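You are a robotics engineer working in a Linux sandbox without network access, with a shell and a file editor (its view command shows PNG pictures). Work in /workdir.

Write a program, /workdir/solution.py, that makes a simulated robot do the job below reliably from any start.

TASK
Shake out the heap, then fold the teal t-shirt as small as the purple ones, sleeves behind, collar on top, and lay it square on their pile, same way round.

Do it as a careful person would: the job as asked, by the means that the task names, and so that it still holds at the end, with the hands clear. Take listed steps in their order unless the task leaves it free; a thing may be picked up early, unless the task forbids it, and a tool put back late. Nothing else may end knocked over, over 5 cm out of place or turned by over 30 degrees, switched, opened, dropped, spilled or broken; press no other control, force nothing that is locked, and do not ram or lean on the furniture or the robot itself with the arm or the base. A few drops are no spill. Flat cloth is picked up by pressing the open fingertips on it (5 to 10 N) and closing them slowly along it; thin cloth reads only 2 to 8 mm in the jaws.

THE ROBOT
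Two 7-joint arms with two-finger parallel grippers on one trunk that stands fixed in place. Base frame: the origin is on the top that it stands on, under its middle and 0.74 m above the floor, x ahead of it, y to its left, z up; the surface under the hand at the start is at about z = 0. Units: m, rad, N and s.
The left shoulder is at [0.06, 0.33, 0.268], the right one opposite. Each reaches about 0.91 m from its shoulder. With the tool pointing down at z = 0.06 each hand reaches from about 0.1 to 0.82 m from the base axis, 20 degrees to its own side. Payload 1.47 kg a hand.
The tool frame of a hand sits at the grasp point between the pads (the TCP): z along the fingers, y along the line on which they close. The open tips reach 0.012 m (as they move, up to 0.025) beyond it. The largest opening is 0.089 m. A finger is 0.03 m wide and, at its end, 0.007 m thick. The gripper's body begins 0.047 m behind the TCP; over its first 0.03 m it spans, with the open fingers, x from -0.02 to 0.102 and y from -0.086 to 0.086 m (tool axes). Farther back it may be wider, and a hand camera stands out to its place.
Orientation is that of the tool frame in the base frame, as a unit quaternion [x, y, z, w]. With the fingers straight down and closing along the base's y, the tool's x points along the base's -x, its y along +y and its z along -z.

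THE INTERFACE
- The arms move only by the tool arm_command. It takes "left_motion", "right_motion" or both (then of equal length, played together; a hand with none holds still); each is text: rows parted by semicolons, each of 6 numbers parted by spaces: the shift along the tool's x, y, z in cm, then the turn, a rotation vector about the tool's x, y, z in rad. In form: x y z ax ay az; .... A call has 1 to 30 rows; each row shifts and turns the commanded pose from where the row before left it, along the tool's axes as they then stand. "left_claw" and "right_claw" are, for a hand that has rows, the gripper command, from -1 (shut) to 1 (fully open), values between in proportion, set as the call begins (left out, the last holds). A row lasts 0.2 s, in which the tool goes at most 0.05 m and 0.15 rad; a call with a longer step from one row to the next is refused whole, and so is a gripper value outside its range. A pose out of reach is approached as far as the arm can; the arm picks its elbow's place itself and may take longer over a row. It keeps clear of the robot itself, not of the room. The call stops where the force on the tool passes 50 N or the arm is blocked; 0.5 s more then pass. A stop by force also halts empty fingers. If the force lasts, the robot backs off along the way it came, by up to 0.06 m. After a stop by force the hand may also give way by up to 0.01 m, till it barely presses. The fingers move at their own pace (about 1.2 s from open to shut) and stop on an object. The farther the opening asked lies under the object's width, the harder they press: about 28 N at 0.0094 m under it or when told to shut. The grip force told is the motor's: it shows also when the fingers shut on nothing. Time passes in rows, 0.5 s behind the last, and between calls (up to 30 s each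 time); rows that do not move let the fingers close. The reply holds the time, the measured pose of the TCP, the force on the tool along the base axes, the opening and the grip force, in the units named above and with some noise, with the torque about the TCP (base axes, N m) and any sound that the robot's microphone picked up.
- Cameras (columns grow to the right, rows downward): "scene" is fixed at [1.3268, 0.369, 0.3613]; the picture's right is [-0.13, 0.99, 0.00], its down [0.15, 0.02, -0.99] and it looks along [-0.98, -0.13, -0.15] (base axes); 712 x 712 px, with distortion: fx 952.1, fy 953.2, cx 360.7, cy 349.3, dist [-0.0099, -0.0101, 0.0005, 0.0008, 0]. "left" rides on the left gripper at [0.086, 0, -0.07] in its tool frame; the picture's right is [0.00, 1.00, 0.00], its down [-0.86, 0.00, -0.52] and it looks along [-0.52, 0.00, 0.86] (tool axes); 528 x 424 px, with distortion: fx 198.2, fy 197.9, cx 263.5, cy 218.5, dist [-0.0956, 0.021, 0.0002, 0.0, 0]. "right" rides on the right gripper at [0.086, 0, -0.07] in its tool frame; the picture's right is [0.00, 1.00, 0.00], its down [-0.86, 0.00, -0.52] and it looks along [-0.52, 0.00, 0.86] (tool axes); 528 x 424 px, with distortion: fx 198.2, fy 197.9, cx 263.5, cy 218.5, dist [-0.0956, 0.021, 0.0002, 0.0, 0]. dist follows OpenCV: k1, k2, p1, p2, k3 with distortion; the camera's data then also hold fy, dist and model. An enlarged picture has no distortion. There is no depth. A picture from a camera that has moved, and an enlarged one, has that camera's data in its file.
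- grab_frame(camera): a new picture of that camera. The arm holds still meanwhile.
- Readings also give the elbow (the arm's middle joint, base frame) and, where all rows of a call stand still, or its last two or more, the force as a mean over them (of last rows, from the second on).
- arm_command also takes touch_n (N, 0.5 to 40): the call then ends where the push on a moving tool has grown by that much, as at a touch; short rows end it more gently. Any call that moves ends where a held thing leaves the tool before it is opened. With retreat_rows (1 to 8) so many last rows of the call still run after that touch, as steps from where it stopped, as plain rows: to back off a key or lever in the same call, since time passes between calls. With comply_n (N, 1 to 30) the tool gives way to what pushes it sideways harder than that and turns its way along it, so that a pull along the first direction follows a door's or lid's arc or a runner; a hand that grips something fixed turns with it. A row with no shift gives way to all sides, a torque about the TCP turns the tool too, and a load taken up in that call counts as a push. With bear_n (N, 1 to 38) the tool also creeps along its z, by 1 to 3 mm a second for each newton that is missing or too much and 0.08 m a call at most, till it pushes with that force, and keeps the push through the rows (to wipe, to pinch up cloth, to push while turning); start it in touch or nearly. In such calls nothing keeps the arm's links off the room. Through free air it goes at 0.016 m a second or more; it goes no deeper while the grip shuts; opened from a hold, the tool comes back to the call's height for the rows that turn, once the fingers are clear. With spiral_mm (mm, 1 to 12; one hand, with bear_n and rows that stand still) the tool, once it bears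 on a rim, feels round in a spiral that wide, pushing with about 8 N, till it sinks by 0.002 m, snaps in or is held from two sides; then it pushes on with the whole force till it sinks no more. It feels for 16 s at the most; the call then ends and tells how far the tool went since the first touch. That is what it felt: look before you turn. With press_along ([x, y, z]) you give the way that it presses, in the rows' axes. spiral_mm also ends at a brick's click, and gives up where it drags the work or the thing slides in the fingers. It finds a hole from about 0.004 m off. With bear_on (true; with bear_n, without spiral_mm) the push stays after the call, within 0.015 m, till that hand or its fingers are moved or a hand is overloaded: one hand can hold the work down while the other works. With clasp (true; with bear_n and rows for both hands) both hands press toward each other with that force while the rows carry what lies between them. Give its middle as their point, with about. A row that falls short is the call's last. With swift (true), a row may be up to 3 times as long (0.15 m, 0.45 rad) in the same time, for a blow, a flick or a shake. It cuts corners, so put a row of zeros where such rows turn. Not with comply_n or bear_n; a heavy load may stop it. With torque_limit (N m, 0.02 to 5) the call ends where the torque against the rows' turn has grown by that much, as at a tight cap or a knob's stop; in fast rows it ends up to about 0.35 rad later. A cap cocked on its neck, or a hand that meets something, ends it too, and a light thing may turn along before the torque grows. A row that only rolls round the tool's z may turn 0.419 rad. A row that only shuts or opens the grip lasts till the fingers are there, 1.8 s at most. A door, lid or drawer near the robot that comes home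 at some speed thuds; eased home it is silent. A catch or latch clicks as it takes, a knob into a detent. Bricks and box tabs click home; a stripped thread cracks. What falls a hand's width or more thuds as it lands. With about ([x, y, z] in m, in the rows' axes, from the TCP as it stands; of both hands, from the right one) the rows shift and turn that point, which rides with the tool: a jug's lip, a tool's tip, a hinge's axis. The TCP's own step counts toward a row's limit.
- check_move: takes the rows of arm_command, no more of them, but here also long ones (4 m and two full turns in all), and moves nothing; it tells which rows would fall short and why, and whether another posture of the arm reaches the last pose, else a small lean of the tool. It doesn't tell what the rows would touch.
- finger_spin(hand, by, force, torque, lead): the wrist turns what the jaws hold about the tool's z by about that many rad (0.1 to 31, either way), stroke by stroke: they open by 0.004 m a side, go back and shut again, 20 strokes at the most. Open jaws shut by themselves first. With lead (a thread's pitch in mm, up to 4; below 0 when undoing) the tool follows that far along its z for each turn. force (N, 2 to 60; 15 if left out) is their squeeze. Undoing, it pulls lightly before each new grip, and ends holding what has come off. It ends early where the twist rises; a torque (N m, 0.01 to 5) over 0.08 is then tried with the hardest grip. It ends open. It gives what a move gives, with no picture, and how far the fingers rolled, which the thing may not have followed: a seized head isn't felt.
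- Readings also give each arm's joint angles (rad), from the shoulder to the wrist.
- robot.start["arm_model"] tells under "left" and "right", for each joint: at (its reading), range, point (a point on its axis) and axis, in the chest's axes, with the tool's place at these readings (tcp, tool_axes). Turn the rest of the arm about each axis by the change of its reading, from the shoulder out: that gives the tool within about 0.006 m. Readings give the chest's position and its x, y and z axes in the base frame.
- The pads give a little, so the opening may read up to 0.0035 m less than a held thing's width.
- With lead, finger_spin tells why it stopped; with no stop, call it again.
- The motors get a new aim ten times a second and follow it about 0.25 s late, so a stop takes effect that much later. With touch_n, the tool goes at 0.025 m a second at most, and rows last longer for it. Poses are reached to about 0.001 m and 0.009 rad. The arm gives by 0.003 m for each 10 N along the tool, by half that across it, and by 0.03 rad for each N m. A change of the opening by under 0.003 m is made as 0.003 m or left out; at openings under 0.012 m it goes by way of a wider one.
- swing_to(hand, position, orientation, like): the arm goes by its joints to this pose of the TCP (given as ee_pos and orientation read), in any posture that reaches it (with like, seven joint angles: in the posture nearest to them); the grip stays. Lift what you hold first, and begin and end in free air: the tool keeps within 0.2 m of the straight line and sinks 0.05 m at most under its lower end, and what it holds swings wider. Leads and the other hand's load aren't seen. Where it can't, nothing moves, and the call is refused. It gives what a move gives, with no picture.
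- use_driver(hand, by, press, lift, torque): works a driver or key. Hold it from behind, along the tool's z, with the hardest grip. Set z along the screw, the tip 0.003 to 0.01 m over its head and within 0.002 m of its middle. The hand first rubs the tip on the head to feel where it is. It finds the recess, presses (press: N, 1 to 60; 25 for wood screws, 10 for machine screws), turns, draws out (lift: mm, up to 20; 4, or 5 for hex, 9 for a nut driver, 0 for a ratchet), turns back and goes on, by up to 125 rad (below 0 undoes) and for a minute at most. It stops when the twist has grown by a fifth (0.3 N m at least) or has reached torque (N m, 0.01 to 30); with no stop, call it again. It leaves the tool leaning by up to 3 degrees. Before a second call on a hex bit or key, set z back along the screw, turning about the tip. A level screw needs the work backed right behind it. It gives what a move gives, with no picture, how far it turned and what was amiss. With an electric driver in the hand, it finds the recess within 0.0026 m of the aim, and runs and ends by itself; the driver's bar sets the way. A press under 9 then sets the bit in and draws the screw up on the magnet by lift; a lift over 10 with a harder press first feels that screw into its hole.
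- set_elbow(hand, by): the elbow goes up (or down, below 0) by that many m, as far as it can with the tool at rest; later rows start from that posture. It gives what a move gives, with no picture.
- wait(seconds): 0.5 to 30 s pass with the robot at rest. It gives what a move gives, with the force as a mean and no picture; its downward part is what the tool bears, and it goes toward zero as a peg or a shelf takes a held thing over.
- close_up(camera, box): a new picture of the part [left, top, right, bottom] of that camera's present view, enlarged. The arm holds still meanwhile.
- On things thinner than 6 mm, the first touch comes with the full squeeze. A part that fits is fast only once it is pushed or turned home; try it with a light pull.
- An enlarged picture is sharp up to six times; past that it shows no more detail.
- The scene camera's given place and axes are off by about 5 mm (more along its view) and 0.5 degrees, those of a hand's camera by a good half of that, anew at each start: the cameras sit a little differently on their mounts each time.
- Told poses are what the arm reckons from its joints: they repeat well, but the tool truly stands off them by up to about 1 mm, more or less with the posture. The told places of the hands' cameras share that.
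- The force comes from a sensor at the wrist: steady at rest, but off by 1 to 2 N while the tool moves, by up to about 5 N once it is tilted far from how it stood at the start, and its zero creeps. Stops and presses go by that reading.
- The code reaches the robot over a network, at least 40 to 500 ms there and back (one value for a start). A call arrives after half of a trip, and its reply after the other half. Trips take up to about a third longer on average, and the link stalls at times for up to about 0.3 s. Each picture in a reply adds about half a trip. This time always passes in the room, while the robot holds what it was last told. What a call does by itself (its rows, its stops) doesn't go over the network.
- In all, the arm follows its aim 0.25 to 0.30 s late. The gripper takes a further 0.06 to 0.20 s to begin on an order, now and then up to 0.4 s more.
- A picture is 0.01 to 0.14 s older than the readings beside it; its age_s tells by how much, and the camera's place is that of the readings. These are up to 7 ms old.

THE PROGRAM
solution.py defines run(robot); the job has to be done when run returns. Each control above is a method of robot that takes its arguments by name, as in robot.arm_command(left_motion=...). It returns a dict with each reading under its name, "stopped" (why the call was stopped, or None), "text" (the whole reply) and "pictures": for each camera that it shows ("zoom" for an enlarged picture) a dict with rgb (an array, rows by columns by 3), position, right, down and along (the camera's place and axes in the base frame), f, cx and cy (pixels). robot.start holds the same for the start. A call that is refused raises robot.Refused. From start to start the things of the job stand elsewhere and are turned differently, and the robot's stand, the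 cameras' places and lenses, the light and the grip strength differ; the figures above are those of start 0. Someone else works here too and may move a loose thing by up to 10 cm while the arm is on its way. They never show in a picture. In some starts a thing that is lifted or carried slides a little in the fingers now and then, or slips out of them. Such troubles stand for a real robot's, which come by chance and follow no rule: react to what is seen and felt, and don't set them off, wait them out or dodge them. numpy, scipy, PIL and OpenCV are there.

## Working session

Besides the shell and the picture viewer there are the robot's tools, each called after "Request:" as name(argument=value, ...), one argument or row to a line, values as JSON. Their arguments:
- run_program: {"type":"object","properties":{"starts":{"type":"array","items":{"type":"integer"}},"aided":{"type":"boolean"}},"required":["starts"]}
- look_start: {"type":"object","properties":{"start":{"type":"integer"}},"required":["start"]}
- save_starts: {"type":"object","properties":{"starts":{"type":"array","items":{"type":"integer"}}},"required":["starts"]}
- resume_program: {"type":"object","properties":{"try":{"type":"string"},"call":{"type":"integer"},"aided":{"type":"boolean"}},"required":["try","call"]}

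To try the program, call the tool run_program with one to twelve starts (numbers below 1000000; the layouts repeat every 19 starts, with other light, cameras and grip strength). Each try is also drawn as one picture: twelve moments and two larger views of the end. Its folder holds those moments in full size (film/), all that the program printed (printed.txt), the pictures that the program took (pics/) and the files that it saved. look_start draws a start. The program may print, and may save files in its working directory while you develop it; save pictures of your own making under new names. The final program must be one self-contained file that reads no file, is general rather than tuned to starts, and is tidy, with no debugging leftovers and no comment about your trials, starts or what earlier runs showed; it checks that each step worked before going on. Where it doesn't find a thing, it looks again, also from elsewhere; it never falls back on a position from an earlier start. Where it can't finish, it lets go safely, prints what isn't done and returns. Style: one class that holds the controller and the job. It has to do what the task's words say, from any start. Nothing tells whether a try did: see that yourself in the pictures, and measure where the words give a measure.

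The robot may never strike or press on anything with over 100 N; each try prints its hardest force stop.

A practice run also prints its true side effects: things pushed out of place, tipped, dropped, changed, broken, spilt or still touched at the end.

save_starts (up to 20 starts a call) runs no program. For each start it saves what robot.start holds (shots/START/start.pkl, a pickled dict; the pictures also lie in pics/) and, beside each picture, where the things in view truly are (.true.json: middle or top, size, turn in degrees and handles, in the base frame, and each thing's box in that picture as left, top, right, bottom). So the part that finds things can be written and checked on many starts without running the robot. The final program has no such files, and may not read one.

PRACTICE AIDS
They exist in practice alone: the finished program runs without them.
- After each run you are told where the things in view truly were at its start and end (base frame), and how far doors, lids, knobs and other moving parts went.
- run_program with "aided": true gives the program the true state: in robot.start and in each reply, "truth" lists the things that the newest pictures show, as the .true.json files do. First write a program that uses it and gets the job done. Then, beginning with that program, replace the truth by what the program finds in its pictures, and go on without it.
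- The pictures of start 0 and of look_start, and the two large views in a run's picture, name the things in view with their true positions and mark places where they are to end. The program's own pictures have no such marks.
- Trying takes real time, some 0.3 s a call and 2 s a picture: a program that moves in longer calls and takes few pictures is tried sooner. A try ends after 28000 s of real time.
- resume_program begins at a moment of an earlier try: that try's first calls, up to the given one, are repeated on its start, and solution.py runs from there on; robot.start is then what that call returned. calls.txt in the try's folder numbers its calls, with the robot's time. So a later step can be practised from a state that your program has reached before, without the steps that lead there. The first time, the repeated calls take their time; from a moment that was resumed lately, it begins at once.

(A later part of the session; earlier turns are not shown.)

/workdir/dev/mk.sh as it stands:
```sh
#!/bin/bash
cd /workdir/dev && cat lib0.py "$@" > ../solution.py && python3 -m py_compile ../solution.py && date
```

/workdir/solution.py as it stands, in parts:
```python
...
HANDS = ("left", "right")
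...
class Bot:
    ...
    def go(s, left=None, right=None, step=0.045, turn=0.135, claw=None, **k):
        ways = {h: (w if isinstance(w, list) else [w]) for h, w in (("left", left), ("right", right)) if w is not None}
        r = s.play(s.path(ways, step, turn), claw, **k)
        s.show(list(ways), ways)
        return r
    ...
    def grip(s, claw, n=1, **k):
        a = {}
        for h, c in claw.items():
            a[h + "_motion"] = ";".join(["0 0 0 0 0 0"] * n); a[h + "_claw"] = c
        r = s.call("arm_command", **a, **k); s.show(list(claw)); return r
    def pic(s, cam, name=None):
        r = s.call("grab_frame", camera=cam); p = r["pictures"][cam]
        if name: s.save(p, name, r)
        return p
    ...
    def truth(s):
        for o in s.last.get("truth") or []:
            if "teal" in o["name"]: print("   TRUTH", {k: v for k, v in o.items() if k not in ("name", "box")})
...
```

View /workdir/tmp/a.png

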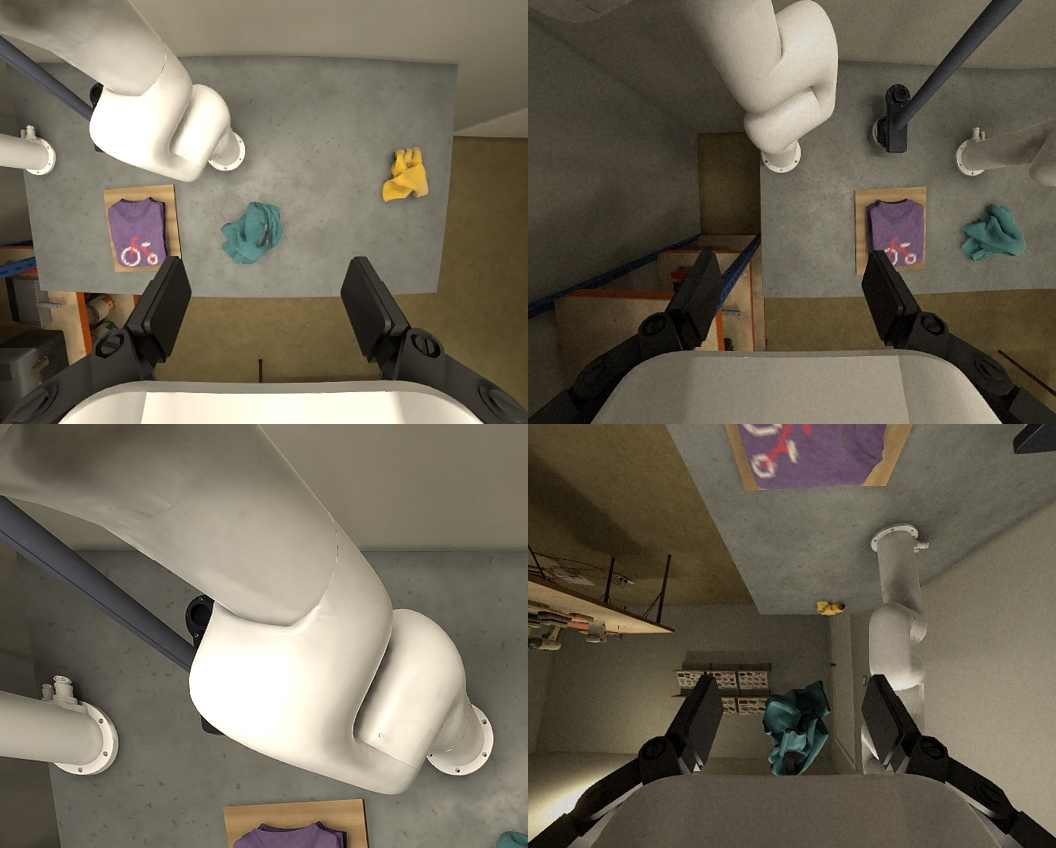

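Request:
run_program(
  starts=[0,6,2,9],
  aided=true,
)

```text
start 0: the program crashed; ended at 15 s after 8 calls; force stops 0; side effects: paint tee is still touched; pressed on wally- with the arm or base; picture: runs/003_start0/film.png
truly, at the start (base frame, m): teal painting t-shirt middle [0.326, 0.416, 0.032], its own corners (two of the hem, then the upper outer ends) [[0.259, 0.417, 0.002], [0.313, 0.42, 0.001], [0.369, 0.322, 0.001], [0.268, 0.497, 0.001]], the middle of its top edge [0.421, 0.394, 0.002], 21% lying open; folded purple t-shirt middle [0.32, 0.047, 0.04], turned 95.0 degrees; folded purple t-shirt middle [0.308, 0.04, 0.019], turned 92.0 degrees; t-shirt board middle [0.315, 0.042, 0.005], turned 93.0 degrees
truly, at the end (base frame, m): teal painting t-shirt middle [0.493, -0.021, 0.762], its own corners (two of the hem, then the upper outer ends) [[0.515, 0.001, 0.705], [0.513, -0.007, 0.743], [0.482, -0.062, 0.627], [0.461, 0.038, 0.643]], the middle of its top edge [0.546, -0.064, 0.686], 13% lying open
  STOP arm_command stopped in row 9 (right hand): the arm was blocked (upper arm on something outside); the commanded pose is now the measured one
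#1 t=3.1 rt=1.9/2 l p=[0.345 0.422 0.243] F=[0.2 0.  0. ] w=0.0528 q=[-0.75 -0.65  0.36  2.53  0.23  1.24  1.68] SHORT 0.043
#1 t=3.1 rt=1.9/2 r p=[ 0.338 -0.147  0.372] F=[ 0.1 -0.7 -0.4] w=0.0888 q=[ 0.44 -1.21  0.13  2.86  0.28  0.61 -0.8 ] SHORT 0.071
#2 t=4.5 rt=3.3/5 l p=[0.325 0.415 0.085] F=[-0.1 -0.1  0.2] w=0.0528 q=[-0.72 -0.44  0.46  2.88  0.31  0.68  1.68]
#3 t=7.4 rt=17.3/23 l p=[0.325 0.416 0.085] F=[ 0.  -0.1  0.5] w=0.0048 q=[-0.72 -0.43  0.46  2.88  0.31  0.68  1.68]
#4 t=11.4 rt=26.9/49 l p=[ 0.448 -0.001  0.851] F=[-0.6 -0.7 -1.9] w=0.0045 q=[ 0.37 -0.25  0.26  1.39  0.21  0.43 -0.13]
  STOP arm_command stopped in row 2 (right hand): the arm was blocked (upper arm on something outside); the commanded pose is now the measured one
#5 t=13.4 rt=8.4/58 r p=[ 0.337 -0.142  0.375] F=[-0.4  0.2 -0.4] w=0.0888 q=[ 0.49 -1.2   0.1   2.86  0.18  0.59 -0.7 ] SHORT 0.180
#6 pic h0_0 rt=2.5 (424, 528, 3)
#7 t=14.9 rt=7.3/68 r p=[ 0.376 -0.185  0.499] F=[-0.5  0.2 -0.2] w=0.0888 q=[ 1.22 -1.56 -0.78  2.81  0.52  0.21 -1.29]
#8 pic h0_1 rt=1.5 (424, 528, 3)
   TRUTH {'centre': [0.492, -0.022, 0.762], 'corners': [[0.563, -0.084, 0.675], [0.558, 0.051, 0.68], [0.414, 0.011, 0.718], [0.464, -0.104, 0.686]], 'top_z': 0.883, 'own_corners': [[0.515, 0.0, 0.705], [0.513, -0.008, 0.743], [0.481, -0.064, 0.627], [0.46, 0.038, 0.643]], 'lies_open': 0.13, 'neck': [0.545, -0.066, 0.686]}
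Traceback (most recent call last):
  File "solution.py", line 183, in run
    low = b.lowest(pics, top); print("lowest", low)
  File "solution.py", line 162, in lowest
    z0 = np.sort(g[:, 2])[3]
         ~~~~~~~~~~~~~~~~^^^
IndexError: index 3 is out of bounds for axis 0 with size 0

start 6: the program crashed; ended at 18 s after 8 calls; force stops 0; side effects: paint tee is still touched; pressed on wally- with the arm or base; picture: runs/003_start6/film.png
truly, at the start (base frame, m): teal painting t-shirt middle [0.329, 0.399, 0.032], its own corners (two of the hem, then the upper outer ends) [[0.314, 0.361, 0.001], [0.312, 0.413, 0.001], [0.32, 0.515, 0.003], [0.391, 0.36, 0.001]], the middle of its top edge [0.326, 0.434, 0.05], 19% lying open; folded purple t-shirt middle [0.363, 0.068, 0.04], turned 73.0 degrees; folded purple t-shirt middle [0.354, 0.067, 0.019], turned 71.0 degrees; t-shirt board middle [0.357, 0.065, 0.005], turned 72.0 degrees
truly, at the end (base frame, m): teal painting t-shirt middle [0.479, -0.02, 0.721], its own corners (two of the hem, then the upper outer ends) [[0.442, 0.003, 0.513], [0.475, -0.063, 0.549], [0.542, -0.039, 0.699], [0.464, -0.085, 0.678]], the middle of its top edge [0.479, -0.045, 0.881], 11% lying open
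  STOP arm_command stopped in row 9 (right hand): the arm was blocked (upper arm on something outside); the commanded pose is now the measured one
#1 t=3.2 rt=2.0/2 l p=[0.355 0.417 0.218] F=[0.  0.5 0.3] w=0.0528 q=[-0.79 -0.62  0.44  2.57  0.27  1.16  1.63] SHORT 0.038
#1 t=3.2 rt=2.0/2 r p=[ 0.337 -0.148  0.373] F=[-0.6  0.1  0.5] w=0.0889 q=[ 0.47 -1.22  0.09  2.86  0.23  0.61 -0.75] SHORT 0.069
#2 t=4.6 rt=3.6/6 l p=[0.329 0.399 0.078] F=[0.2 0.5 0.5] w=0.0528 q=[-0.74 -0.43  0.57  2.89  0.37  0.66  1.65]
#3 t=10.3 rt=31.9/38 l p=[0.329 0.399 0.078] F=[0.2 0.3 0.1] w=0.0059 q=[-0.74 -0.43  0.57  2.89  0.37  0.66  1.66]
#4 t=14.3 rt=25.7/63 l p=[0.449 0.002 0.851] F=[-0.2 -0.8  0.8] w=0.0049 q=[ 0.29 -0.26  0.31  1.39  0.25  0.42 -0.15]
  STOP arm_command stopped in row 2 (right hand): the arm was blocked (upper arm on something outside); the commanded pose is now the measured one
#5 t=16.0 rt=8.8/72 r p=[ 0.338 -0.145  0.372] F=[ 0.2 -0.5  0.1] w=0.0889 q=[ 0.49 -1.21  0.09  2.86  0.18  0.6  -0.69] SHORT 0.184
#6 pic h0_0 rt=2.4 (424, 528, 3)
#7 t=17.6 rt=7.3/82 r p=[ 0.376 -0.185  0.499] F=[ 0.1 -0.2  0. ] w=0.0889 q=[ 1.22 -1.57 -0.78  2.81  0.52  0.21 -1.28]
#8 pic h0_1 rt=1.7 (424, 528, 3)
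   TRUTH {'centre': [0.479, -0.019, 0.721], 'corners': [[0.561, -0.015, 0.753], [0.5, 0.064, 0.56], [0.413, 0.006, 0.559], [0.469, -0.089, 0.7]], 'top_z': 0.897, 'own_corners': [[0.442, 0.005, 0.513], [0.477, -0.062, 0.548], [0.543, -0.038, 0.699], [0.465, -0.085, 0.678]], 'lies_open': 0.11, 'neck': [0.479, -0.045, 0.881]}
Traceback (most recent call last):
  File "solution.py", line 183, in run
    low = b.lowest(pics, top); print("lowest", low)
  File "solution.py", line 162, in lowest
    z0 = np.sort(g[:, 2])[3]
         ~~~~~~~~~~~~~~~~^^^
IndexError: index 3 is out of bounds for axis 0 with size 0

start 2: the program crashed; ended at 17 s after 8 calls; force stops 0; side effects: paint tee is still touched; pressed on wally- with the arm or base; picture: runs/003_start2/film.png
truly, at the start (base frame, m): teal painting t-shirt middle [0.324, 0.404, 0.032], its own corners (two of the hem, then the upper outer ends) [[0.391, 0.403, 0.002], [0.337, 0.4, 0.001], [0.282, 0.498, 0.001], [0.382, 0.323, 0.001]], the middle of its top edge [0.229, 0.426, 0.002], 20% lying open; folded purple t-shirt middle [0.353, 0.086, 0.04], turned 100.0 degrees; folded purple t-shirt middle [0.342, 0.074, 0.019], turned 97.0 degrees; t-shirt board middle [0.349, 0.081, 0.005], turned 99.0 degrees
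truly, at the end (base frame, m): teal painting t-shirt middle [0.487, -0.018, 0.737], its own corners (two of the hem, then the upper outer ends) [[0.512, -0.099, 0.732], [0.53, -0.034, 0.749], [0.519, 0.031, 0.594], [0.462, -0.067, 0.597]], the middle of its top edge [0.489, 0.001, 0.609], 11% lying open
  STOP arm_command stopped in row 9 (right hand): the arm was blocked (upper arm on something outside); the commanded pose is now the measured one
#1 t=3.2 rt=2.0/2 l p=[0.346 0.422 0.241] F=[-0.1  0.2 -0.1] w=0.0528 q=[-0.73 -0.65  0.35  2.54  0.22  1.22  1.66] SHORT 0.046
#1 t=3.2 rt=2.0/2 r p=[ 0.338 -0.146  0.378] F=[1.1 0.2 0. ] w=0.0888 q=[ 0.42 -1.2   0.13  2.84  0.3   0.63 -0.82] SHORT 0.069
#2 t=4.8 rt=3.3/5 l p=[0.324 0.404 0.086] F=[-0.3  0.1  0.5] w=0.0528 q=[-0.67 -0.46  0.47  2.9   0.31  0.69  1.69]
#3 t=7.3 rt=13.4/19 l p=[0.324 0.404 0.086] F=[-0.1  0.   0.5] w=0.0056 q=[-0.67 -0.46  0.47  2.9   0.31  0.68  1.69]
#4 t=12.3 rt=29.7/48 l p=[0.448 0.002 0.851] F=[-0.2 -0.1 -0.5] w=0.0044 q=[ 0.38 -0.26  0.24  1.4   0.2   0.42 -0.12]
  STOP arm_command stopped in row 2 (right hand): the arm was blocked (upper arm on something outside); the commanded pose is now the measured one
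#5 t=14.1 rt=8.0/56 r p=[ 0.338 -0.143  0.379] F=[ 0.7 -0.5 -0.5] w=0.0888 q=[ 0.47 -1.2   0.1   2.84  0.22  0.61 -0.73] SHORT 0.178
#6 pic h0_0 rt=3.5 (424, 528, 3)
#7 t=16.1 rt=8.3/68 r p=[ 0.377 -0.185  0.499] F=[2.  1.  0.6] w=0.0888 q=[ 1.21 -1.55 -0.77  2.8   0.58  0.22 -1.33]
#8 pic h0_1 rt=2.2 (424, 528, 3)
   TRUTH {'centre': [0.487, -0.019, 0.737], 'corners': [[0.562, -0.026, 0.809], [0.508, 0.057, 0.689], [0.413, 0.006, 0.614], [0.504, -0.106, 0.734]], 'top_z': 0.883, 'own_corners': [[0.513, -0.1, 0.733], [0.53, -0.034, 0.75], [0.519, 0.027, 0.594], [0.464, -0.069, 0.598]], 'lies_open': 0.11, 'neck': [0.489, -0.002, 0.609]}
Traceback (most recent call last):
  File "solution.py", line 183, in run
    low = b.lowest(pics, top); print("lowest", low)
  File "solution.py", line 162, in lowest
    z0 = np.sort(g[:, 2])[3]
         ~~~~~~~~~~~~~~~~^^^
IndexError: index 3 is out of bounds for axis 0 with size 0

start 9: the program crashed; ended at 16 s after 8 calls; force stops 0; side effects: paint tee is still touched; pressed on wally- with the arm or base; picture: runs/003_start9/film.png
truly, at the start (base frame, m): teal painting t-shirt middle [0.321, 0.421, 0.032], its own corners (two of the hem, then the upper outer ends) [[0.336, 0.459, 0.001], [0.338, 0.407, 0.001], [0.33, 0.305, 0.003], [0.259, 0.46, 0.001]], the middle of its top edge [0.324, 0.386, 0.05], 20% lying open; folded purple t-shirt middle [0.351, 0.041, 0.04], turned 104.0 degrees; folded purple t-shirt middle [0.341, 0.028, 0.019], turned 101.0 degrees; t-shirt board middle [0.347, 0.035, 0.005], turned 102.0 degrees
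truly, at the end (base frame, m): teal painting t-shirt middle [0.495, -0.024, 0.753], its own corners (two of the hem, then the upper outer ends) [[0.561, -0.026, 0.601], [0.509, 0.002, 0.591], [0.467, -0.05, 0.695], [0.472, 0.033, 0.687]], the middle of its top edge [0.478, 0.004, 0.775], 11% lying open
  STOP arm_command stopped in row 9 (right hand): the arm was blocked (upper arm on something outside); the commanded pose is now the measured one
#1 t=3.2 rt=2.0/2 l p=[0.342 0.436 0.219] F=[-0.2 -0.3  0.2] w=0.0529 q=[-0.62 -0.6   0.23  2.59  0.14  1.14  1.7 ] SHORT 0.033
#1 t=3.2 rt=2.0/2 r p=[ 0.336 -0.148  0.382] F=[ 1.4  0.9 -0.8] w=0.0888 q=[ 0.47 -1.23  0.09  2.86  0.24  0.59 -0.7 ] SHORT 0.066
#2 t=4.7 rt=3.3/5 l p=[0.322 0.421 0.079] F=[-0.2  0.   0.5] w=0.0529 q=[-0.59 -0.39  0.3   2.9   0.19  0.63  1.72]
#3 t=7.1 rt=14.6/20 l p=[0.322 0.421 0.079] F=[-0.1 -0.1  0.2] w=0.0067 q=[-0.59 -0.4   0.3   2.9   0.19  0.63  1.72]
#4 t=11.2 rt=29.7/50 l p=[ 0.448 -0.     0.85 ] F=[ 0.2 -0.2 -0.6] w=0.0059 q=[ 0.48 -0.25  0.18  1.4   0.13  0.41 -0.07]
  STOP arm_command stopped in row 2 (right hand): the arm was blocked (upper arm on something outside); the commanded pose is now the measured one
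#5 t=13.3 rt=12.3/62 r p=[ 0.337 -0.143  0.383] F=[0.9 0.4 0.4] w=0.0888 q=[ 0.49 -1.22  0.09  2.86  0.19  0.58 -0.63] SHORT 0.175
#6 pic h0_0 rt=3.7 (424, 528, 3)
#7 t=16.0 rt=13.6/79 r p=[ 0.375 -0.187  0.501] F=[0.9 1.5 0.5] w=0.0888 q=[ 1.23 -1.58 -0.78  2.82  0.48  0.2  -1.26]
#8 pic h0_1 rt=2.5 (424, 528, 3)
   TRUTH {'centre': [0.495, -0.024, 0.753], 'corners': [[0.595, -0.035, 0.698], [0.485, 0.07, 0.693], [0.44, 0.005, 0.832], [0.495, -0.111, 0.631]], 'top_z': 0.884, 'own_corners': [[0.561, -0.027, 0.601], [0.509, 0.002, 0.591], [0.467, -0.05, 0.695], [0.473, 0.033, 0.687]], 'lies_open': 0.11, 'neck': [0.478, 0.004, 0.775]}
Traceback (most recent call last):
  File "solution.py", line 183, in run
    low = b.lowest(pics, top); print("lowest", low)
  File "solution.py", line 162, in lowest
    z0 = np.sort(g[:, 2])[3]
         ~~~~~~~~~~~~~~~~^^^
IndexError: index 3 is out of bounds for axis 0 with size 0
```

```bash
cd /workdir; ls runs; for d in runs/003*; do echo $d; cut -c1-420 $d/printed.txt | tail -n 8; done
```

```text
002_start0
003_start0
003_start2
003_start6
003_start9
runs/003_start0
  File "solution.py", line 183, in run
    low = b.lowest(pics, top); print("lowest", low)
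  File "solution.py", line 162, in lowest
    z0 = np.sort(g[:, 2])[3]
         ~~~~~~~~~~~~~~~~^^^
IndexError: index 3 is out of bounds for axis 0 with size 0
runs/003_start2
  File "solution.py", line 183, in run
    low = b.lowest(pics, top); print("lowest", low)
  File "solution.py", line 162, in lowest
    z0 = np.sort(g[:, 2])[3]
         ~~~~~~~~~~~~~~~~^^^
IndexError: index 3 is out of bounds for axis 0 with size 0
runs/003_start6
  File "solution.py", line 183, in run
    low = b.lowest(pics, top); print("lowest", low)
  File "solution.py", line 162, in lowest
    z0 = np.sort(g[:, 2])[3]
         ~~~~~~~~~~~~~~~~^^^
IndexError: index 3 is out of bounds for axis 0 with size 0
runs/003_start9
  File "solution.py", line 183, in run
    low = b.lowest(pics, top); print("lowest", low)
  File "solution.py", line 162, in lowest
    z0 = np.sort(g[:, 2])[3]
         ~~~~~~~~~~~~~~~~^^^
IndexError: index 3 is out of bounds for axis 0 with size 0
```

```bash
cd /workdir && cat > dev/mont.py <<'EOF'
import sys, cv2, numpy as np, pickle, glob
def load(f):
    if f.endswith('.pkl'): return pickle.load(open(f,'rb'))['pic']['rgb'][:,:,::-1].copy()
    return cv2.imread(f)
def mont(files, out, cols=4, w=480, h=None, gain=1.0):
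    ims=[]
    for f in files:
        im=load(f) if isinstance(f,str) else f
        hh=h or int(w*424/528)
        s=min(w/im.shape[1],hh/im.shape[0]); im=cv2.resize(im,None,fx=s,fy=s,interpolation=cv2.INTER_AREA if s<1 else cv2.INTER_CUBIC)
        if gain!=1: im=(255*(im/255.)**(1/gain)).astype(np.uint8)
        c=np.zeros((hh,w,3),np.uint8); c[:im.shape[0],:im.shape[1]]=im[:hh,:w]
        if isinstance(f,str): cv2.putText(c,f.replace('runs/','').replace('start','s').replace('.pkl','').replace('.png',''),(3,13),0,0.45,(0,255,255),1)
        ims.append(c)
    while len(ims)%cols: ims.append(ims[0]*0)
    cv2.imwrite(out,np.vstack([np.hstack(ims[i:i+cols]) for i in range(0,len(ims),cols)]),[cv2.IMWRITE_JPEG_QUALITY,88])
if __name__=='__main__':
    import argparse
    a=argparse.ArgumentParser(); a.add_argument('f',nargs='+'); a.add_argument('-c',type=int,default=4); a.add_argument('-w',type=int,default=400); a.add_argument('-H',type=int,default=None); a.add_argument('-g',type=float,default=1.0); a.add_argument('-o',default='tmp/a.jpg')
    a=a.parse_args(); mont(a.f,a.o,a.c,a.w,a.H,a.g)
EOF
python3 dev/mont.py runs/003_start{6,9}/v_h0_*.pkl -c 2 -w 528 -g 1.3; cat runs/003_start6/calls.txt
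```

```text
1 3.2 s arm_command
2 4.6 s arm_command
3 10.3 s arm_command
4 14.3 s arm_command
5 16.0 s arm_command
6 16.1 s grab_frame
7 17.6 s arm_command
8 17.7 s grab_frame
```

View /workdir/tmp/a.jpg

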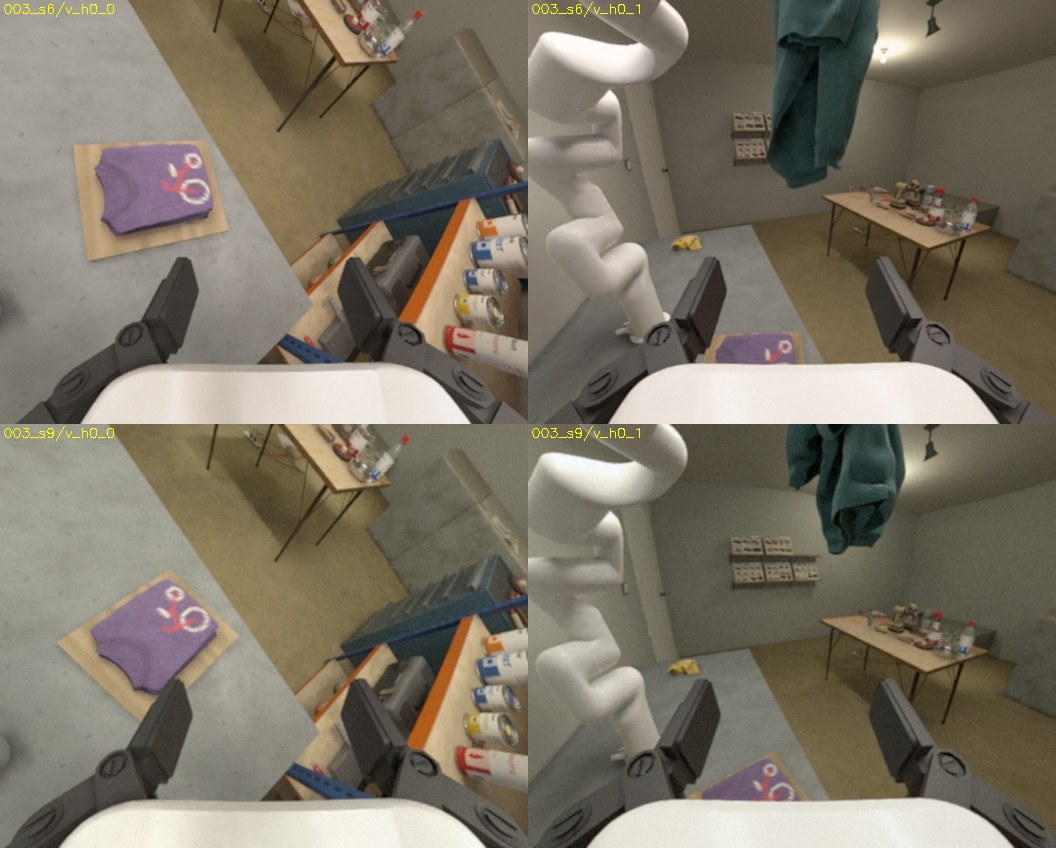

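```bash
cd /workdir/dev && cat > kin.py <<'EOF'

class Kin:
    def __init__(s, start, h):
        m = start["arm_model"][h]; c = np.array(start["chest position"]); A = np.array(start["chest axes"]).T
        s.q0 = np.array(m["at"]); s.lim = np.array(m["range"])
        s.pt = np.array(m["point"]) @ A.T + c; ax = np.array(m["axis"]) @ A.T; s.ax = ax / np.linalg.norm(ax, axis=1)[:, None]
        s.p0 = A @ m["tcp"] + c; s.R0 = Rot.from_matrix(A @ np.array(m["tool_axes"]).T).as_matrix()
    def fk(s, q):
        R, t = np.eye(3), np.zeros(3); pts, axs = [], []
        M = Rot.from_rotvec(s.ax * (q - s.q0)[:, None]).as_matrix()
        for i in range(7):
            p = R @ s.pt[i] + t; pts.append(p); axs.append(R @ s.ax[i])
            R = R @ M[i]; t = p - R @ s.pt[i]
        return R @ s.p0 + t, R @ s.R0, np.array(pts), np.array(axs)
    def ik(s, q, p, R, n=30):
        q = np.array(q, float)
        for _ in range(n):
            tp, tR, pts, axs = s.fk(q)
            e = np.r_[p - tp, 0.3 * Rot.from_matrix(R @ tR.T).as_rotvec()]
            if np.linalg.norm(e) < 3e-4: break
            J = np.vstack([np.cross(axs, tp - pts).T, 0.3 * axs.T])
            dq = J.T @ np.linalg.solve(J @ J.T + 1e-4 * np.eye(6), e)
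            q = np.clip(q + dq * min(1, 0.3 / np.abs(dq).max()), s.lim[:, 0], s.lim[:, 1])
        return q, np.linalg.norm(e)
EOF
cat > fake.py <<'EOF'
# kinematic dry run of a script: prints elbow / wrist extremes
import sys, pickle, numpy as np
class Refused(Exception): pass
class Fake:
    Refused = Refused
    def __init__(s, G, start=0):
        s.G = G; s.start = pickle.load(open('/workdir/shots/%d/start.pkl' % start, 'rb'))
        import json; s.start['truth'] = json.load(open('/workdir/shots/%d/pics/000_scene.true.json' % start))['things']
        s.k = {h: G['Kin'](s.start, h) for h in ('left', 'right')}
        s.st = dict(s.start); s.q = {h: np.array(s.start['arm_model'][h]['at']) for h in s.k}
    def arm_command(s, **a):
        Rot = s.G['Rot']; n = 0
        for h in s.k:
            if h + '_motion' not in a: continue
            p, R, _, _ = s.k[h].fk(s.q[h]); ex = 9; worst = 0; dqm = 0
            rows = a[h + '_motion'].split(';'); n = len(rows); assert n <= 30
            for r in rows:
                v = np.array(r.split(), float); m = 3 if a.get('swift') else 1
                assert np.linalg.norm(v[:3]) <= 5 * m + 1e-3, v
                assert np.linalg.norm(v[3:]) <= max(0.15 * m, 0.419 if abs(v[:5]).max() < 1e-6 else 0) + 1e-4, v
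                p = p + R @ v[:3] / 100; R = R @ Rot.from_rotvec(v[3:]).as_matrix()
                q, e = s.k[h].ik(s.q[h], p, R); dqm = max(dqm, abs(q - s.q[h]).max()); s.q[h] = q; worst = max(worst, e)
                pts = s.k[h].fk(q)[2]; ex = min(ex, pts[2][0], pts[3][0])
            tp, tR, pts, _ = s.k[h].fk(s.q[h])
            s.st[h + '_ee_pos'] = list(tp); s.st[h + '_orientation'] = list(Rot.from_matrix(tR).as_quat()); s.st[h + '_joint angles'] = list(s.q[h])
            print('      [%s rows %d minelbowx %.2f err %.3f dq %.2f elbow %s wrist %s]' % (h, n, ex, worst, dqm, np.round(pts[3], 2), np.round(pts[4], 2)), '!!!!' if ex < -0.1 or worst > 0.003 else '')
        s.st['time'] += 0.2 * n + 0.65
        return dict(s.st)
    def grab_frame(s, camera): return dict(s.st, pictures=s.start['pictures'])
    def close_up(s, camera, box): return dict(s.st, pictures={'zoom': s.start['pictures'][camera]})
    def wait(s, seconds): return dict(s.st)
if __name__ == '__main__':
    import os; os.makedirs('/tmp/dry', exist_ok=True); os.chdir('/tmp/dry')
    G = {'DRY': True}; exec(open('/workdir/solution.py').read(), G)
    G['run'](Fake(G, int(sys.argv[1]) if len(sys.argv) > 1 else 0))
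EOF
cat > e2.py <<'EOF'
DRY = globals().get("DRY", False)
def T(b): return [o for o in b.last["truth"] if "teal" in o["name"]][0]
def run(robot):
    b = Bot2(robot)
    c = np.array(T(b)["centre"]); c[2] = T(b)["top_z"] - 0.035
    FAST = dict(step=0.11, turn=0.33, swift=True)
    def view(o, k, z, top):
        a = -SIDE[o] * np.radians((65, 110)[k])
        return np.array([top[0] - 0.17 * np.cos(a), top[1] - 0.17 * np.sin(a), z]), aim(a, 92)
    top = np.array([0.48, 0.0, 0.85]); h = "left"
    b.free(left=out("left", c + [0, 0, 0.12], 0, 90), right=view("right", 0, 0.5, top), claw={"left": 0.2}, **FAST)
    b.go(left=(c, None))
    b.grip({"left": -1}, 5)
    b.free(left=[out(h, [0.45, 0.3, 0.5], 40, 45), out(h, top, 90)], step=0.07, turn=0.2, swift=True)
    for it in range(3):
        o = OTHER[h]; pics = []
        zl = 0.5 if it == 0 else 0.32
        for k in (0, 1):
            b.free(**{o: view(o, k, zl, top)}, claw={o: 1}, **FAST)
            pics.append(b.pic(o, "h%d_%d" % (it, k)))
        b.truth()
        low = b.lowest(pics, top) if not DRY else top - [0, 0, 0.35 + 0.1 * it]; print("lowest", low)
        a = -SIDE[o] * np.radians(80); g = low + [0, 0, 0.02]; d = np.array([np.cos(a), np.sin(a), 0])
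        b.go(**{o: [(g - 0.1 * d, aim(a, 90)), (g + 0.005 * d, aim(a, 90))]}, step=0.06, turn=0.25, swift=True)
        b.pic(o, "g%d" % it)
        b.grip({o: -1}, 6)
        span = min(top[2] - low[2] - 0.06, 0.5)
        P = {x: np.array([0.5, SIDE[x] * span / 2, 0.72]) for x in HANDS}
        b.go(**{x: (P[x], aim(-SIDE[x] * 0.6, 75)) for x in HANDS}, step=0.06, turn=0.2, swift=True)
        b.truth(); b.pic("scene", "s%d" % it)
        if it == 2: break
        b.grip({h: 0.3}, 3)
        h, o = o, h
        b.free(**{h: out(h, top, 90), o: view(o, 0, 0.5, top + [0, SIDE[o] * 0.1, 0])}, step=0.06, turn=0.2, swift=True)
    b.go(**{x: (P[x] - [0, 0, 0.25], None) for x in HANDS})
    b.pic("scene", "end"); b.pic("left", "endl"); b.pic("right", "endr")
EOF
./mk.sh lib1.py kin.py e2.py && python3 fake.py | grep -v TRUTH | cut -c1-170
```

```text
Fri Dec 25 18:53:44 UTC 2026
      [left rows 8 minelbowx -0.09 err 0.000 dq 0.16 elbow [-0.05  0.23  0.52] wrist [0.26 0.38 0.45]] 
      [right rows 8 minelbowx -0.13 err 0.000 dq 0.21 elbow [-0.09 -0.47  0.48] wrist [ 0.24 -0.35  0.51]] !!!!
#1 t=2.2 rt=0.0/0 l p=[0.326 0.416 0.205] F=[0. 0. 0.] w=0.0888 q=[-0.66 -0.69  0.31  2.68  0.22  1.14  1.37]
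#1 t=2.2 rt=0.0/0 r p=[ 0.408 -0.154  0.5  ] F=[0. 0. 0.] w=0.0888 q=[ 0.64 -0.92 -0.41  2.59  1.45  0.73 -1.82]
      [left rows 3 minelbowx -0.08 err 0.000 dq 0.18 elbow [0.01 0.27 0.55] wrist [0.26 0.38 0.33]] 
#2 t=3.5 rt=0.0/0 l p=[0.326 0.416 0.085] F=[0. 0. 0.] w=0.0888 q=[-0.67 -0.42  0.4   2.88  0.27  0.67  1.38]
      [left rows 5 minelbowx -0.03 err 0.000 dq 0.00 elbow [0.01 0.27 0.55] wrist [0.26 0.38 0.33]] 
#3 t=5.2 rt=0.0/0 l p=[0.326 0.416 0.085] F=[0. 0. 0.] w=0.0888 q=[-0.67 -0.42  0.4   2.88  0.27  0.67  1.38]
      [left rows 15 minelbowx -0.14 err 0.000 dq 0.19 elbow [0.05 0.31 0.56] wrist [0.28 0.14 0.77]] !!!!
#4 t=8.8 rt=0.0/0 l p=[0.48 0.   0.85] F=[0. 0. 0.] w=0.0888 q=[ 0.19 -0.18  0.4   1.32  0.22  0.42 -0.13]
      [right rows 1 minelbowx -0.13 err 0.000 dq 0.00 elbow [-0.09 -0.47  0.48] wrist [ 0.24 -0.35  0.51]] !!!!
#5 t=9.7 rt=0.0/0 r p=[ 0.408 -0.154  0.5  ] F=[0. 0. 0.] w=0.0888 q=[ 0.64 -0.92 -0.41  2.59  1.45  0.73 -1.82]
#6 pic h0_0 rt=0.0 (424, 528, 3)
      [right rows 3 minelbowx -0.06 err 0.000 dq 0.73 elbow [ 0.23 -0.28  0.5 ] wrist [ 0.55 -0.42  0.51]] 
#7 t=10.9 rt=0.0/0 r p=[ 0.538 -0.16   0.5  ] F=[0. 0. 0.] w=0.0888 q=[ 0.56  0.55 -1.06  1.48  1.89  2.43 -1.81]
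#8 pic h0_1 rt=0.0 (424, 528, 3)
lowest [0.48 0.   0.5 ]
      [right rows 5 minelbowx -0.03 err 0.000 dq 0.75 elbow [ 0.06 -0.4   0.56] wrist [ 0.37 -0.23  0.55]] 
#9 t=12.6 rt=0.0/0 r p=[0.481 0.005 0.52 ] F=[0. 0. 0.] w=0.0888 q=[ 1.13 -0.35 -0.65  2.11  1.58  0.86 -1.91]
#10 pic g0 rt=0.0 (424, 528, 3)
      [right rows 6 minelbowx 0.02 err 0.000 dq 0.00 elbow [ 0.06 -0.4   0.56] wrist [ 0.37 -0.23  0.55]] 
#11 t=14.4 rt=0.0/0 r p=[0.481 0.005 0.52 ] F=[0. 0. 0.] w=0.0888 q=[ 1.13 -0.35 -0.65  2.11  1.58  0.86 -1.91]
      [left rows 5 minelbowx -0.07 err 0.000 dq 0.14 elbow [-0.03  0.35  0.55] wrist [0.27 0.26 0.72]] 
      [right rows 5 minelbowx -0.07 err 0.000 dq 0.34 elbow [-0.02 -0.36  0.55] wrist [ 0.27 -0.26  0.72]] 
#12 t=16.1 rt=0.0/0 l p=[0.5   0.145 0.72 ] F=[0. 0. 0.] w=0.0888 q=[ 0.27 -0.48  0.03  1.77  0.53  0.61 -0.51]
#12 t=16.1 rt=0.0/0 r p=[ 0.5   -0.145  0.72 ] F=[0. 0. 0.] w=0.0888 q=[ 0.32 -0.48 -0.    1.78  0.49  0.6  -0.48]
#13 pic s0 rt=0.0 (712, 712, 3)
      [left rows 3 minelbowx -0.07 err 0.000 dq 0.00 elbow [-0.03  0.35  0.55] wrist [0.27 0.26 0.72]] 
#14 t=17.3 rt=0.0/0 l p=[0.5   0.145 0.72 ] F=[0. 0. 0.] w=0.0888 q=[ 0.27 -0.48  0.03  1.77  0.53  0.61 -0.51]
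      [left rows 5 minelbowx -0.14 err 0.000 dq 0.23 elbow [-0.1   0.52  0.43] wrist [0.24 0.45 0.49]] !!!!
      [right rows 5 minelbowx -0.06 err 0.000 dq 0.11 elbow [ 0.05 -0.31  0.56] wrist [ 0.28 -0.15  0.77]] 
#15 t=18.9 rt=0.0/0 l p=[0.408 0.254 0.5  ] F=[0. 0. 0.] w=0.0888 q=[ 0.72 -1.12 -0.73  2.56  0.97  0.79 -1.6 ]
#15 t=18.9 rt=0.0/0 r p=[ 0.48 -0.    0.85] F=[0. 0. 0.] w=0.0888 q=[ 0.22 -0.17  0.37  1.31  0.2   0.42 -0.12]
      [left rows 2 minelbowx -0.12 err 0.000 dq 0.53 elbow [-0.01  0.59  0.4 ] wrist [0.26 0.36 0.37]] !!!!
#16 t=20.0 rt=0.0/0 l p=[0.408 0.154 0.32 ] F=[0. 0. 0.] w=0.0888 q=[ 1.14 -1.18 -1.03  2.86  1.44  0.36 -2.42]
#17 pic h1_0 rt=0.0 (424, 528, 3)
      [left rows 3 minelbowx -0.00 err 0.000 dq 0.47 elbow [0.23 0.53 0.41] wrist [0.56 0.42 0.34]] 
#18 t=21.2 rt=0.0/0 l p=[0.538 0.16  0.32 ] F=[0. 0. 0.] w=0.0888 q=[ 2.08 -1.02 -1.84  1.75  0.61  1.41 -1.9 ]
#19 pic h1_1 rt=0.0 (424, 528, 3)
lowest [0.48 0.   0.4 ]
      [left rows 5 minelbowx 0.01 err 0.000 dq 0.35 elbow [0.13 0.47 0.52] wrist [0.38 0.23 0.47]] 
#20 t=22.9 rt=0.0/0 l p=[ 0.481 -0.005  0.42 ] F=[0. 0. 0.] w=0.0888 q=[ 1.72 -0.6  -1.13  2.27  1.55  0.6  -2.22]
#21 pic g1 rt=0.0 (424, 528, 3)
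      [left rows 6 minelbowx 0.09 err 0.000 dq 0.00 elbow [0.13 0.47 0.52] wrist [0.38 0.23 0.47]] 
#22 t=24.8 rt=0.0/0 l p=[ 0.481 -0.005  0.42 ] F=[0. 0. 0.] w=0.0888 q=[ 1.72 -0.6  -1.13  2.27  1.55  0.6  -2.22]
      [left rows 7 minelbowx -0.08 err 0.000 dq 0.30 elbow [-0.03  0.38  0.55] wrist [0.27 0.31 0.72]] 
      [right rows 7 minelbowx -0.08 err 0.000 dq 0.13 elbow [-0.03 -0.37  0.55] wrist [ 0.27 -0.3   0.72]] 
#23 t=26.8 rt=0.0/0 l p=[0.5   0.195 0.72 ] F=[0. 0. 0.] w=0.0888 q=[ 0.4  -0.52 -0.15  1.79  0.49  0.65 -0.56]
#23 t=26.8 rt=0.0/0 r p=[ 0.5   -0.195  0.72 ] F=[0. 0. 0.] w=0.0888 q=[ 0.33 -0.52 -0.1   1.79  0.55  0.67 -0.6 ]
#24 pic s1 rt=0.0 (712, 712, 3)
      [right rows 3 minelbowx -0.08 err 0.000 dq 0.00 elbow [-0.03 -0.37  0.55] wrist [ 0.27 -0.3   0.72]] 
#25 t=28.1 rt=0.0/0 r p=[ 0.5   -0.195  0.72 ] F=[0. 0. 0.] w=0.0888 q=[ 0.33 -0.52 -0.1   1.79  0.55  0.67 -0.6 ]
      [left rows 5 minelbowx -0.06 err 0.000 dq 0.14 elbow [0.05 0.31 0.57] wrist [0.28 0.15 0.77]] 
      [right rows 5 minelbowx -0.14 err 0.000 dq 0.20 elbow [-0.1  -0.53  0.43] wrist [ 0.24 -0.45  0.49]] !!!!
#26 t=29.7 rt=0.0/0 l p=[0.48 0.   0.85] F=[0. 0. 0.] w=0.0888 q=[ 0.29 -0.17  0.31  1.32  0.16  0.42 -0.1 ]
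#26 t=29.7 rt=0.0/0 r p=[ 0.408 -0.254  0.5  ] F=[0. 0. 0.] w=0.0888 q=[ 0.74 -1.14 -0.74  2.57  0.95  0.76 -1.58]
      [right rows 2 minelbowx -0.11 err 0.000 dq 0.53 elbow [-0.   -0.6   0.39] wrist [ 0.26 -0.36  0.37]] !!!!
#27 t=30.8 rt=0.0/0 r p=[ 0.408 -0.154  0.32 ] F=[0. 0. 0.] w=0.0888 q=[ 1.18 -1.24 -1.05  2.86  1.39  0.29 -2.4 ]
#28 pic h2_0 rt=0.0 (424, 528, 3)
      [right rows 3 minelbowx -0.00 err 0.000 dq 0.46 elbow [ 0.23 -0.53  0.4 ] wrist [ 0.55 -0.42  0.34]] 
#29 t=32.0 rt=0.0/0 r p=[ 0.538 -0.16   0.32 ] F=[0. 0. 0.] w=0.0888 q=[ 2.08 -1.05 -1.82  1.75  0.59  1.4  -1.89]
#30 pic h2_1 rt=0.0 (424, 528, 3)
lowest [0.48 0.   0.3 ]
      [right rows 5 minelbowx 0.06 err 0.000 dq 0.31 elbow [ 0.2  -0.52  0.45] wrist [ 0.4  -0.23  0.38]] 
#31 t=33.6 rt=0.0/0 r p=[0.481 0.005 0.32 ] F=[0. 0. 0.] w=0.0888 q=[ 2.01 -0.94 -1.39  2.34  1.51  0.38 -2.54]
#32 pic g2 rt=0.0 (424, 528, 3)
      [right rows 6 minelbowx 0.16 err 0.000 dq 0.00 elbow [ 0.2  -0.52  0.45] wrist [ 0.4  -0.23  0.38]] 
#33 t=35.5 rt=0.0/0 r p=[0.481 0.005 0.32 ] F=[0. 0. 0.] w=0.0888 q=[ 2.01 -0.94 -1.39  2.34  1.51  0.38 -2.54]
      [left rows 8 minelbowx -0.08 err 0.000 dq 0.13 elbow [-0.03  0.38  0.54] wrist [0.26 0.35 0.73]] 
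      [right rows 8 minelbowx -0.09 err 0.000 dq 0.34 elbow [-0.03 -0.39  0.54] wrist [ 0.26 -0.35  0.73]] 
#34 t=37.8 rt=0.0/0 l p=[0.5   0.245 0.72 ] F=[0. 0. 0.] w=0.0888 q=[ 0.41 -0.55 -0.25  1.78  0.54  0.73 -0.66]
#34 t=37.8 rt=0.0/0 r p=[ 0.5   -0.245  0.72 ] F=[0. 0. 0.] w=0.0888 q=[ 0.43 -0.55 -0.26  1.78  0.53  0.73 -0.65]
#35 pic s2 rt=0.0 (712, 712, 3)
      [left rows 6 minelbowx -0.11 err 0.000 dq 0.17 elbow [-0.07  0.46  0.5 ] wrist [0.26 0.33 0.5 ]] !!!!
      [right rows 6 minelbowx -0.11 err 0.000 dq 0.17 elbow [-0.06 -0.47  0.5 ] wrist [ 0.26 -0.33  0.5 ]] !!!!
#36 t=39.6 rt=0.0/0 l p=[0.5   0.245 0.47 ] F=[0. 0. 0.] w=0.0888 q=[ 0.7  -0.82 -0.42  2.56  0.82  0.14 -1.16]
#36 t=39.6 rt=0.0/0 r p=[ 0.5   -0.245  0.47 ] F=[0. 0. 0.] w=0.0888 q=[ 0.71 -0.83 -0.43  2.57  0.79  0.13 -1.14]
#37 pic end rt=0.0 (712, 712, 3)
#38 pic endl rt=0.0 (424, 528, 3)
#39 pic endr rt=0.0 (424, 528, 3)
```

```bash
cd /workdir && python3 -c "
import json, numpy as np, cv2
def ray(j,u,v):
    c=json.load(open(j)); K=np.array([[c['f'],0,c['cx']],[0,c['fy'],c['cy']],[0,0,1]])
    x,y=cv2.undistortPointsIter(np.array([[[u,v]]],float),K,np.array(c['dist']),None,None,(3,50,1e-9))[0,0]
    return np.array(c['position']), x*np.array(c['right'])+y*np.array(c['down'])+np.array(c['along'])
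p1,d1=ray('runs/002_start0/pics/003_right.json',30,302)
p2,d2=ray('start0/pics/000_right.json',20,200)
t=np.linalg.solve(np.c_[d1[:2],-d2[:2]],(p2-p1)[:2]); print('post',p1+t[0]*d1,p2+t[1]*d2)
for j,pts in (('002_left',[(457,65),(437,292),(41,291),(260,56)]),('003_right',[(234,297),(232,150)])):
  for u,v in pts:
    p,d=ray('runs/002_start0/pics/%s.json'%j,u,v); print(j,(p-d*p[2]/d[2]).round(3))
"
cd dev; sed -i 's/np.radians((65, 110)\[k\])/np.radians((68, 100)[k])/; s/top = np.array(\[0.48, 0.0, 0.85\])/top = np.array([0.5, 0.0, 0.85])/' e2.py; ./mk.sh lib1.py kin.py e2.py
```

```text
post [ 0.93269845 -1.98569017 -0.55354314] [ 0.93269845 -1.98569017 -0.95902983]
002_left [-0.246  1.102  0.   ]
002_left [0.552 1.102 0.   ]
002_left [ 0.555 -0.405  0.   ]
002_left [-0.249  0.44   0.   ]
003_right [ 0.547 -0.404  0.   ]
003_right [ 0.048 -0.401  0.   ]
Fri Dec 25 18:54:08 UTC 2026
```

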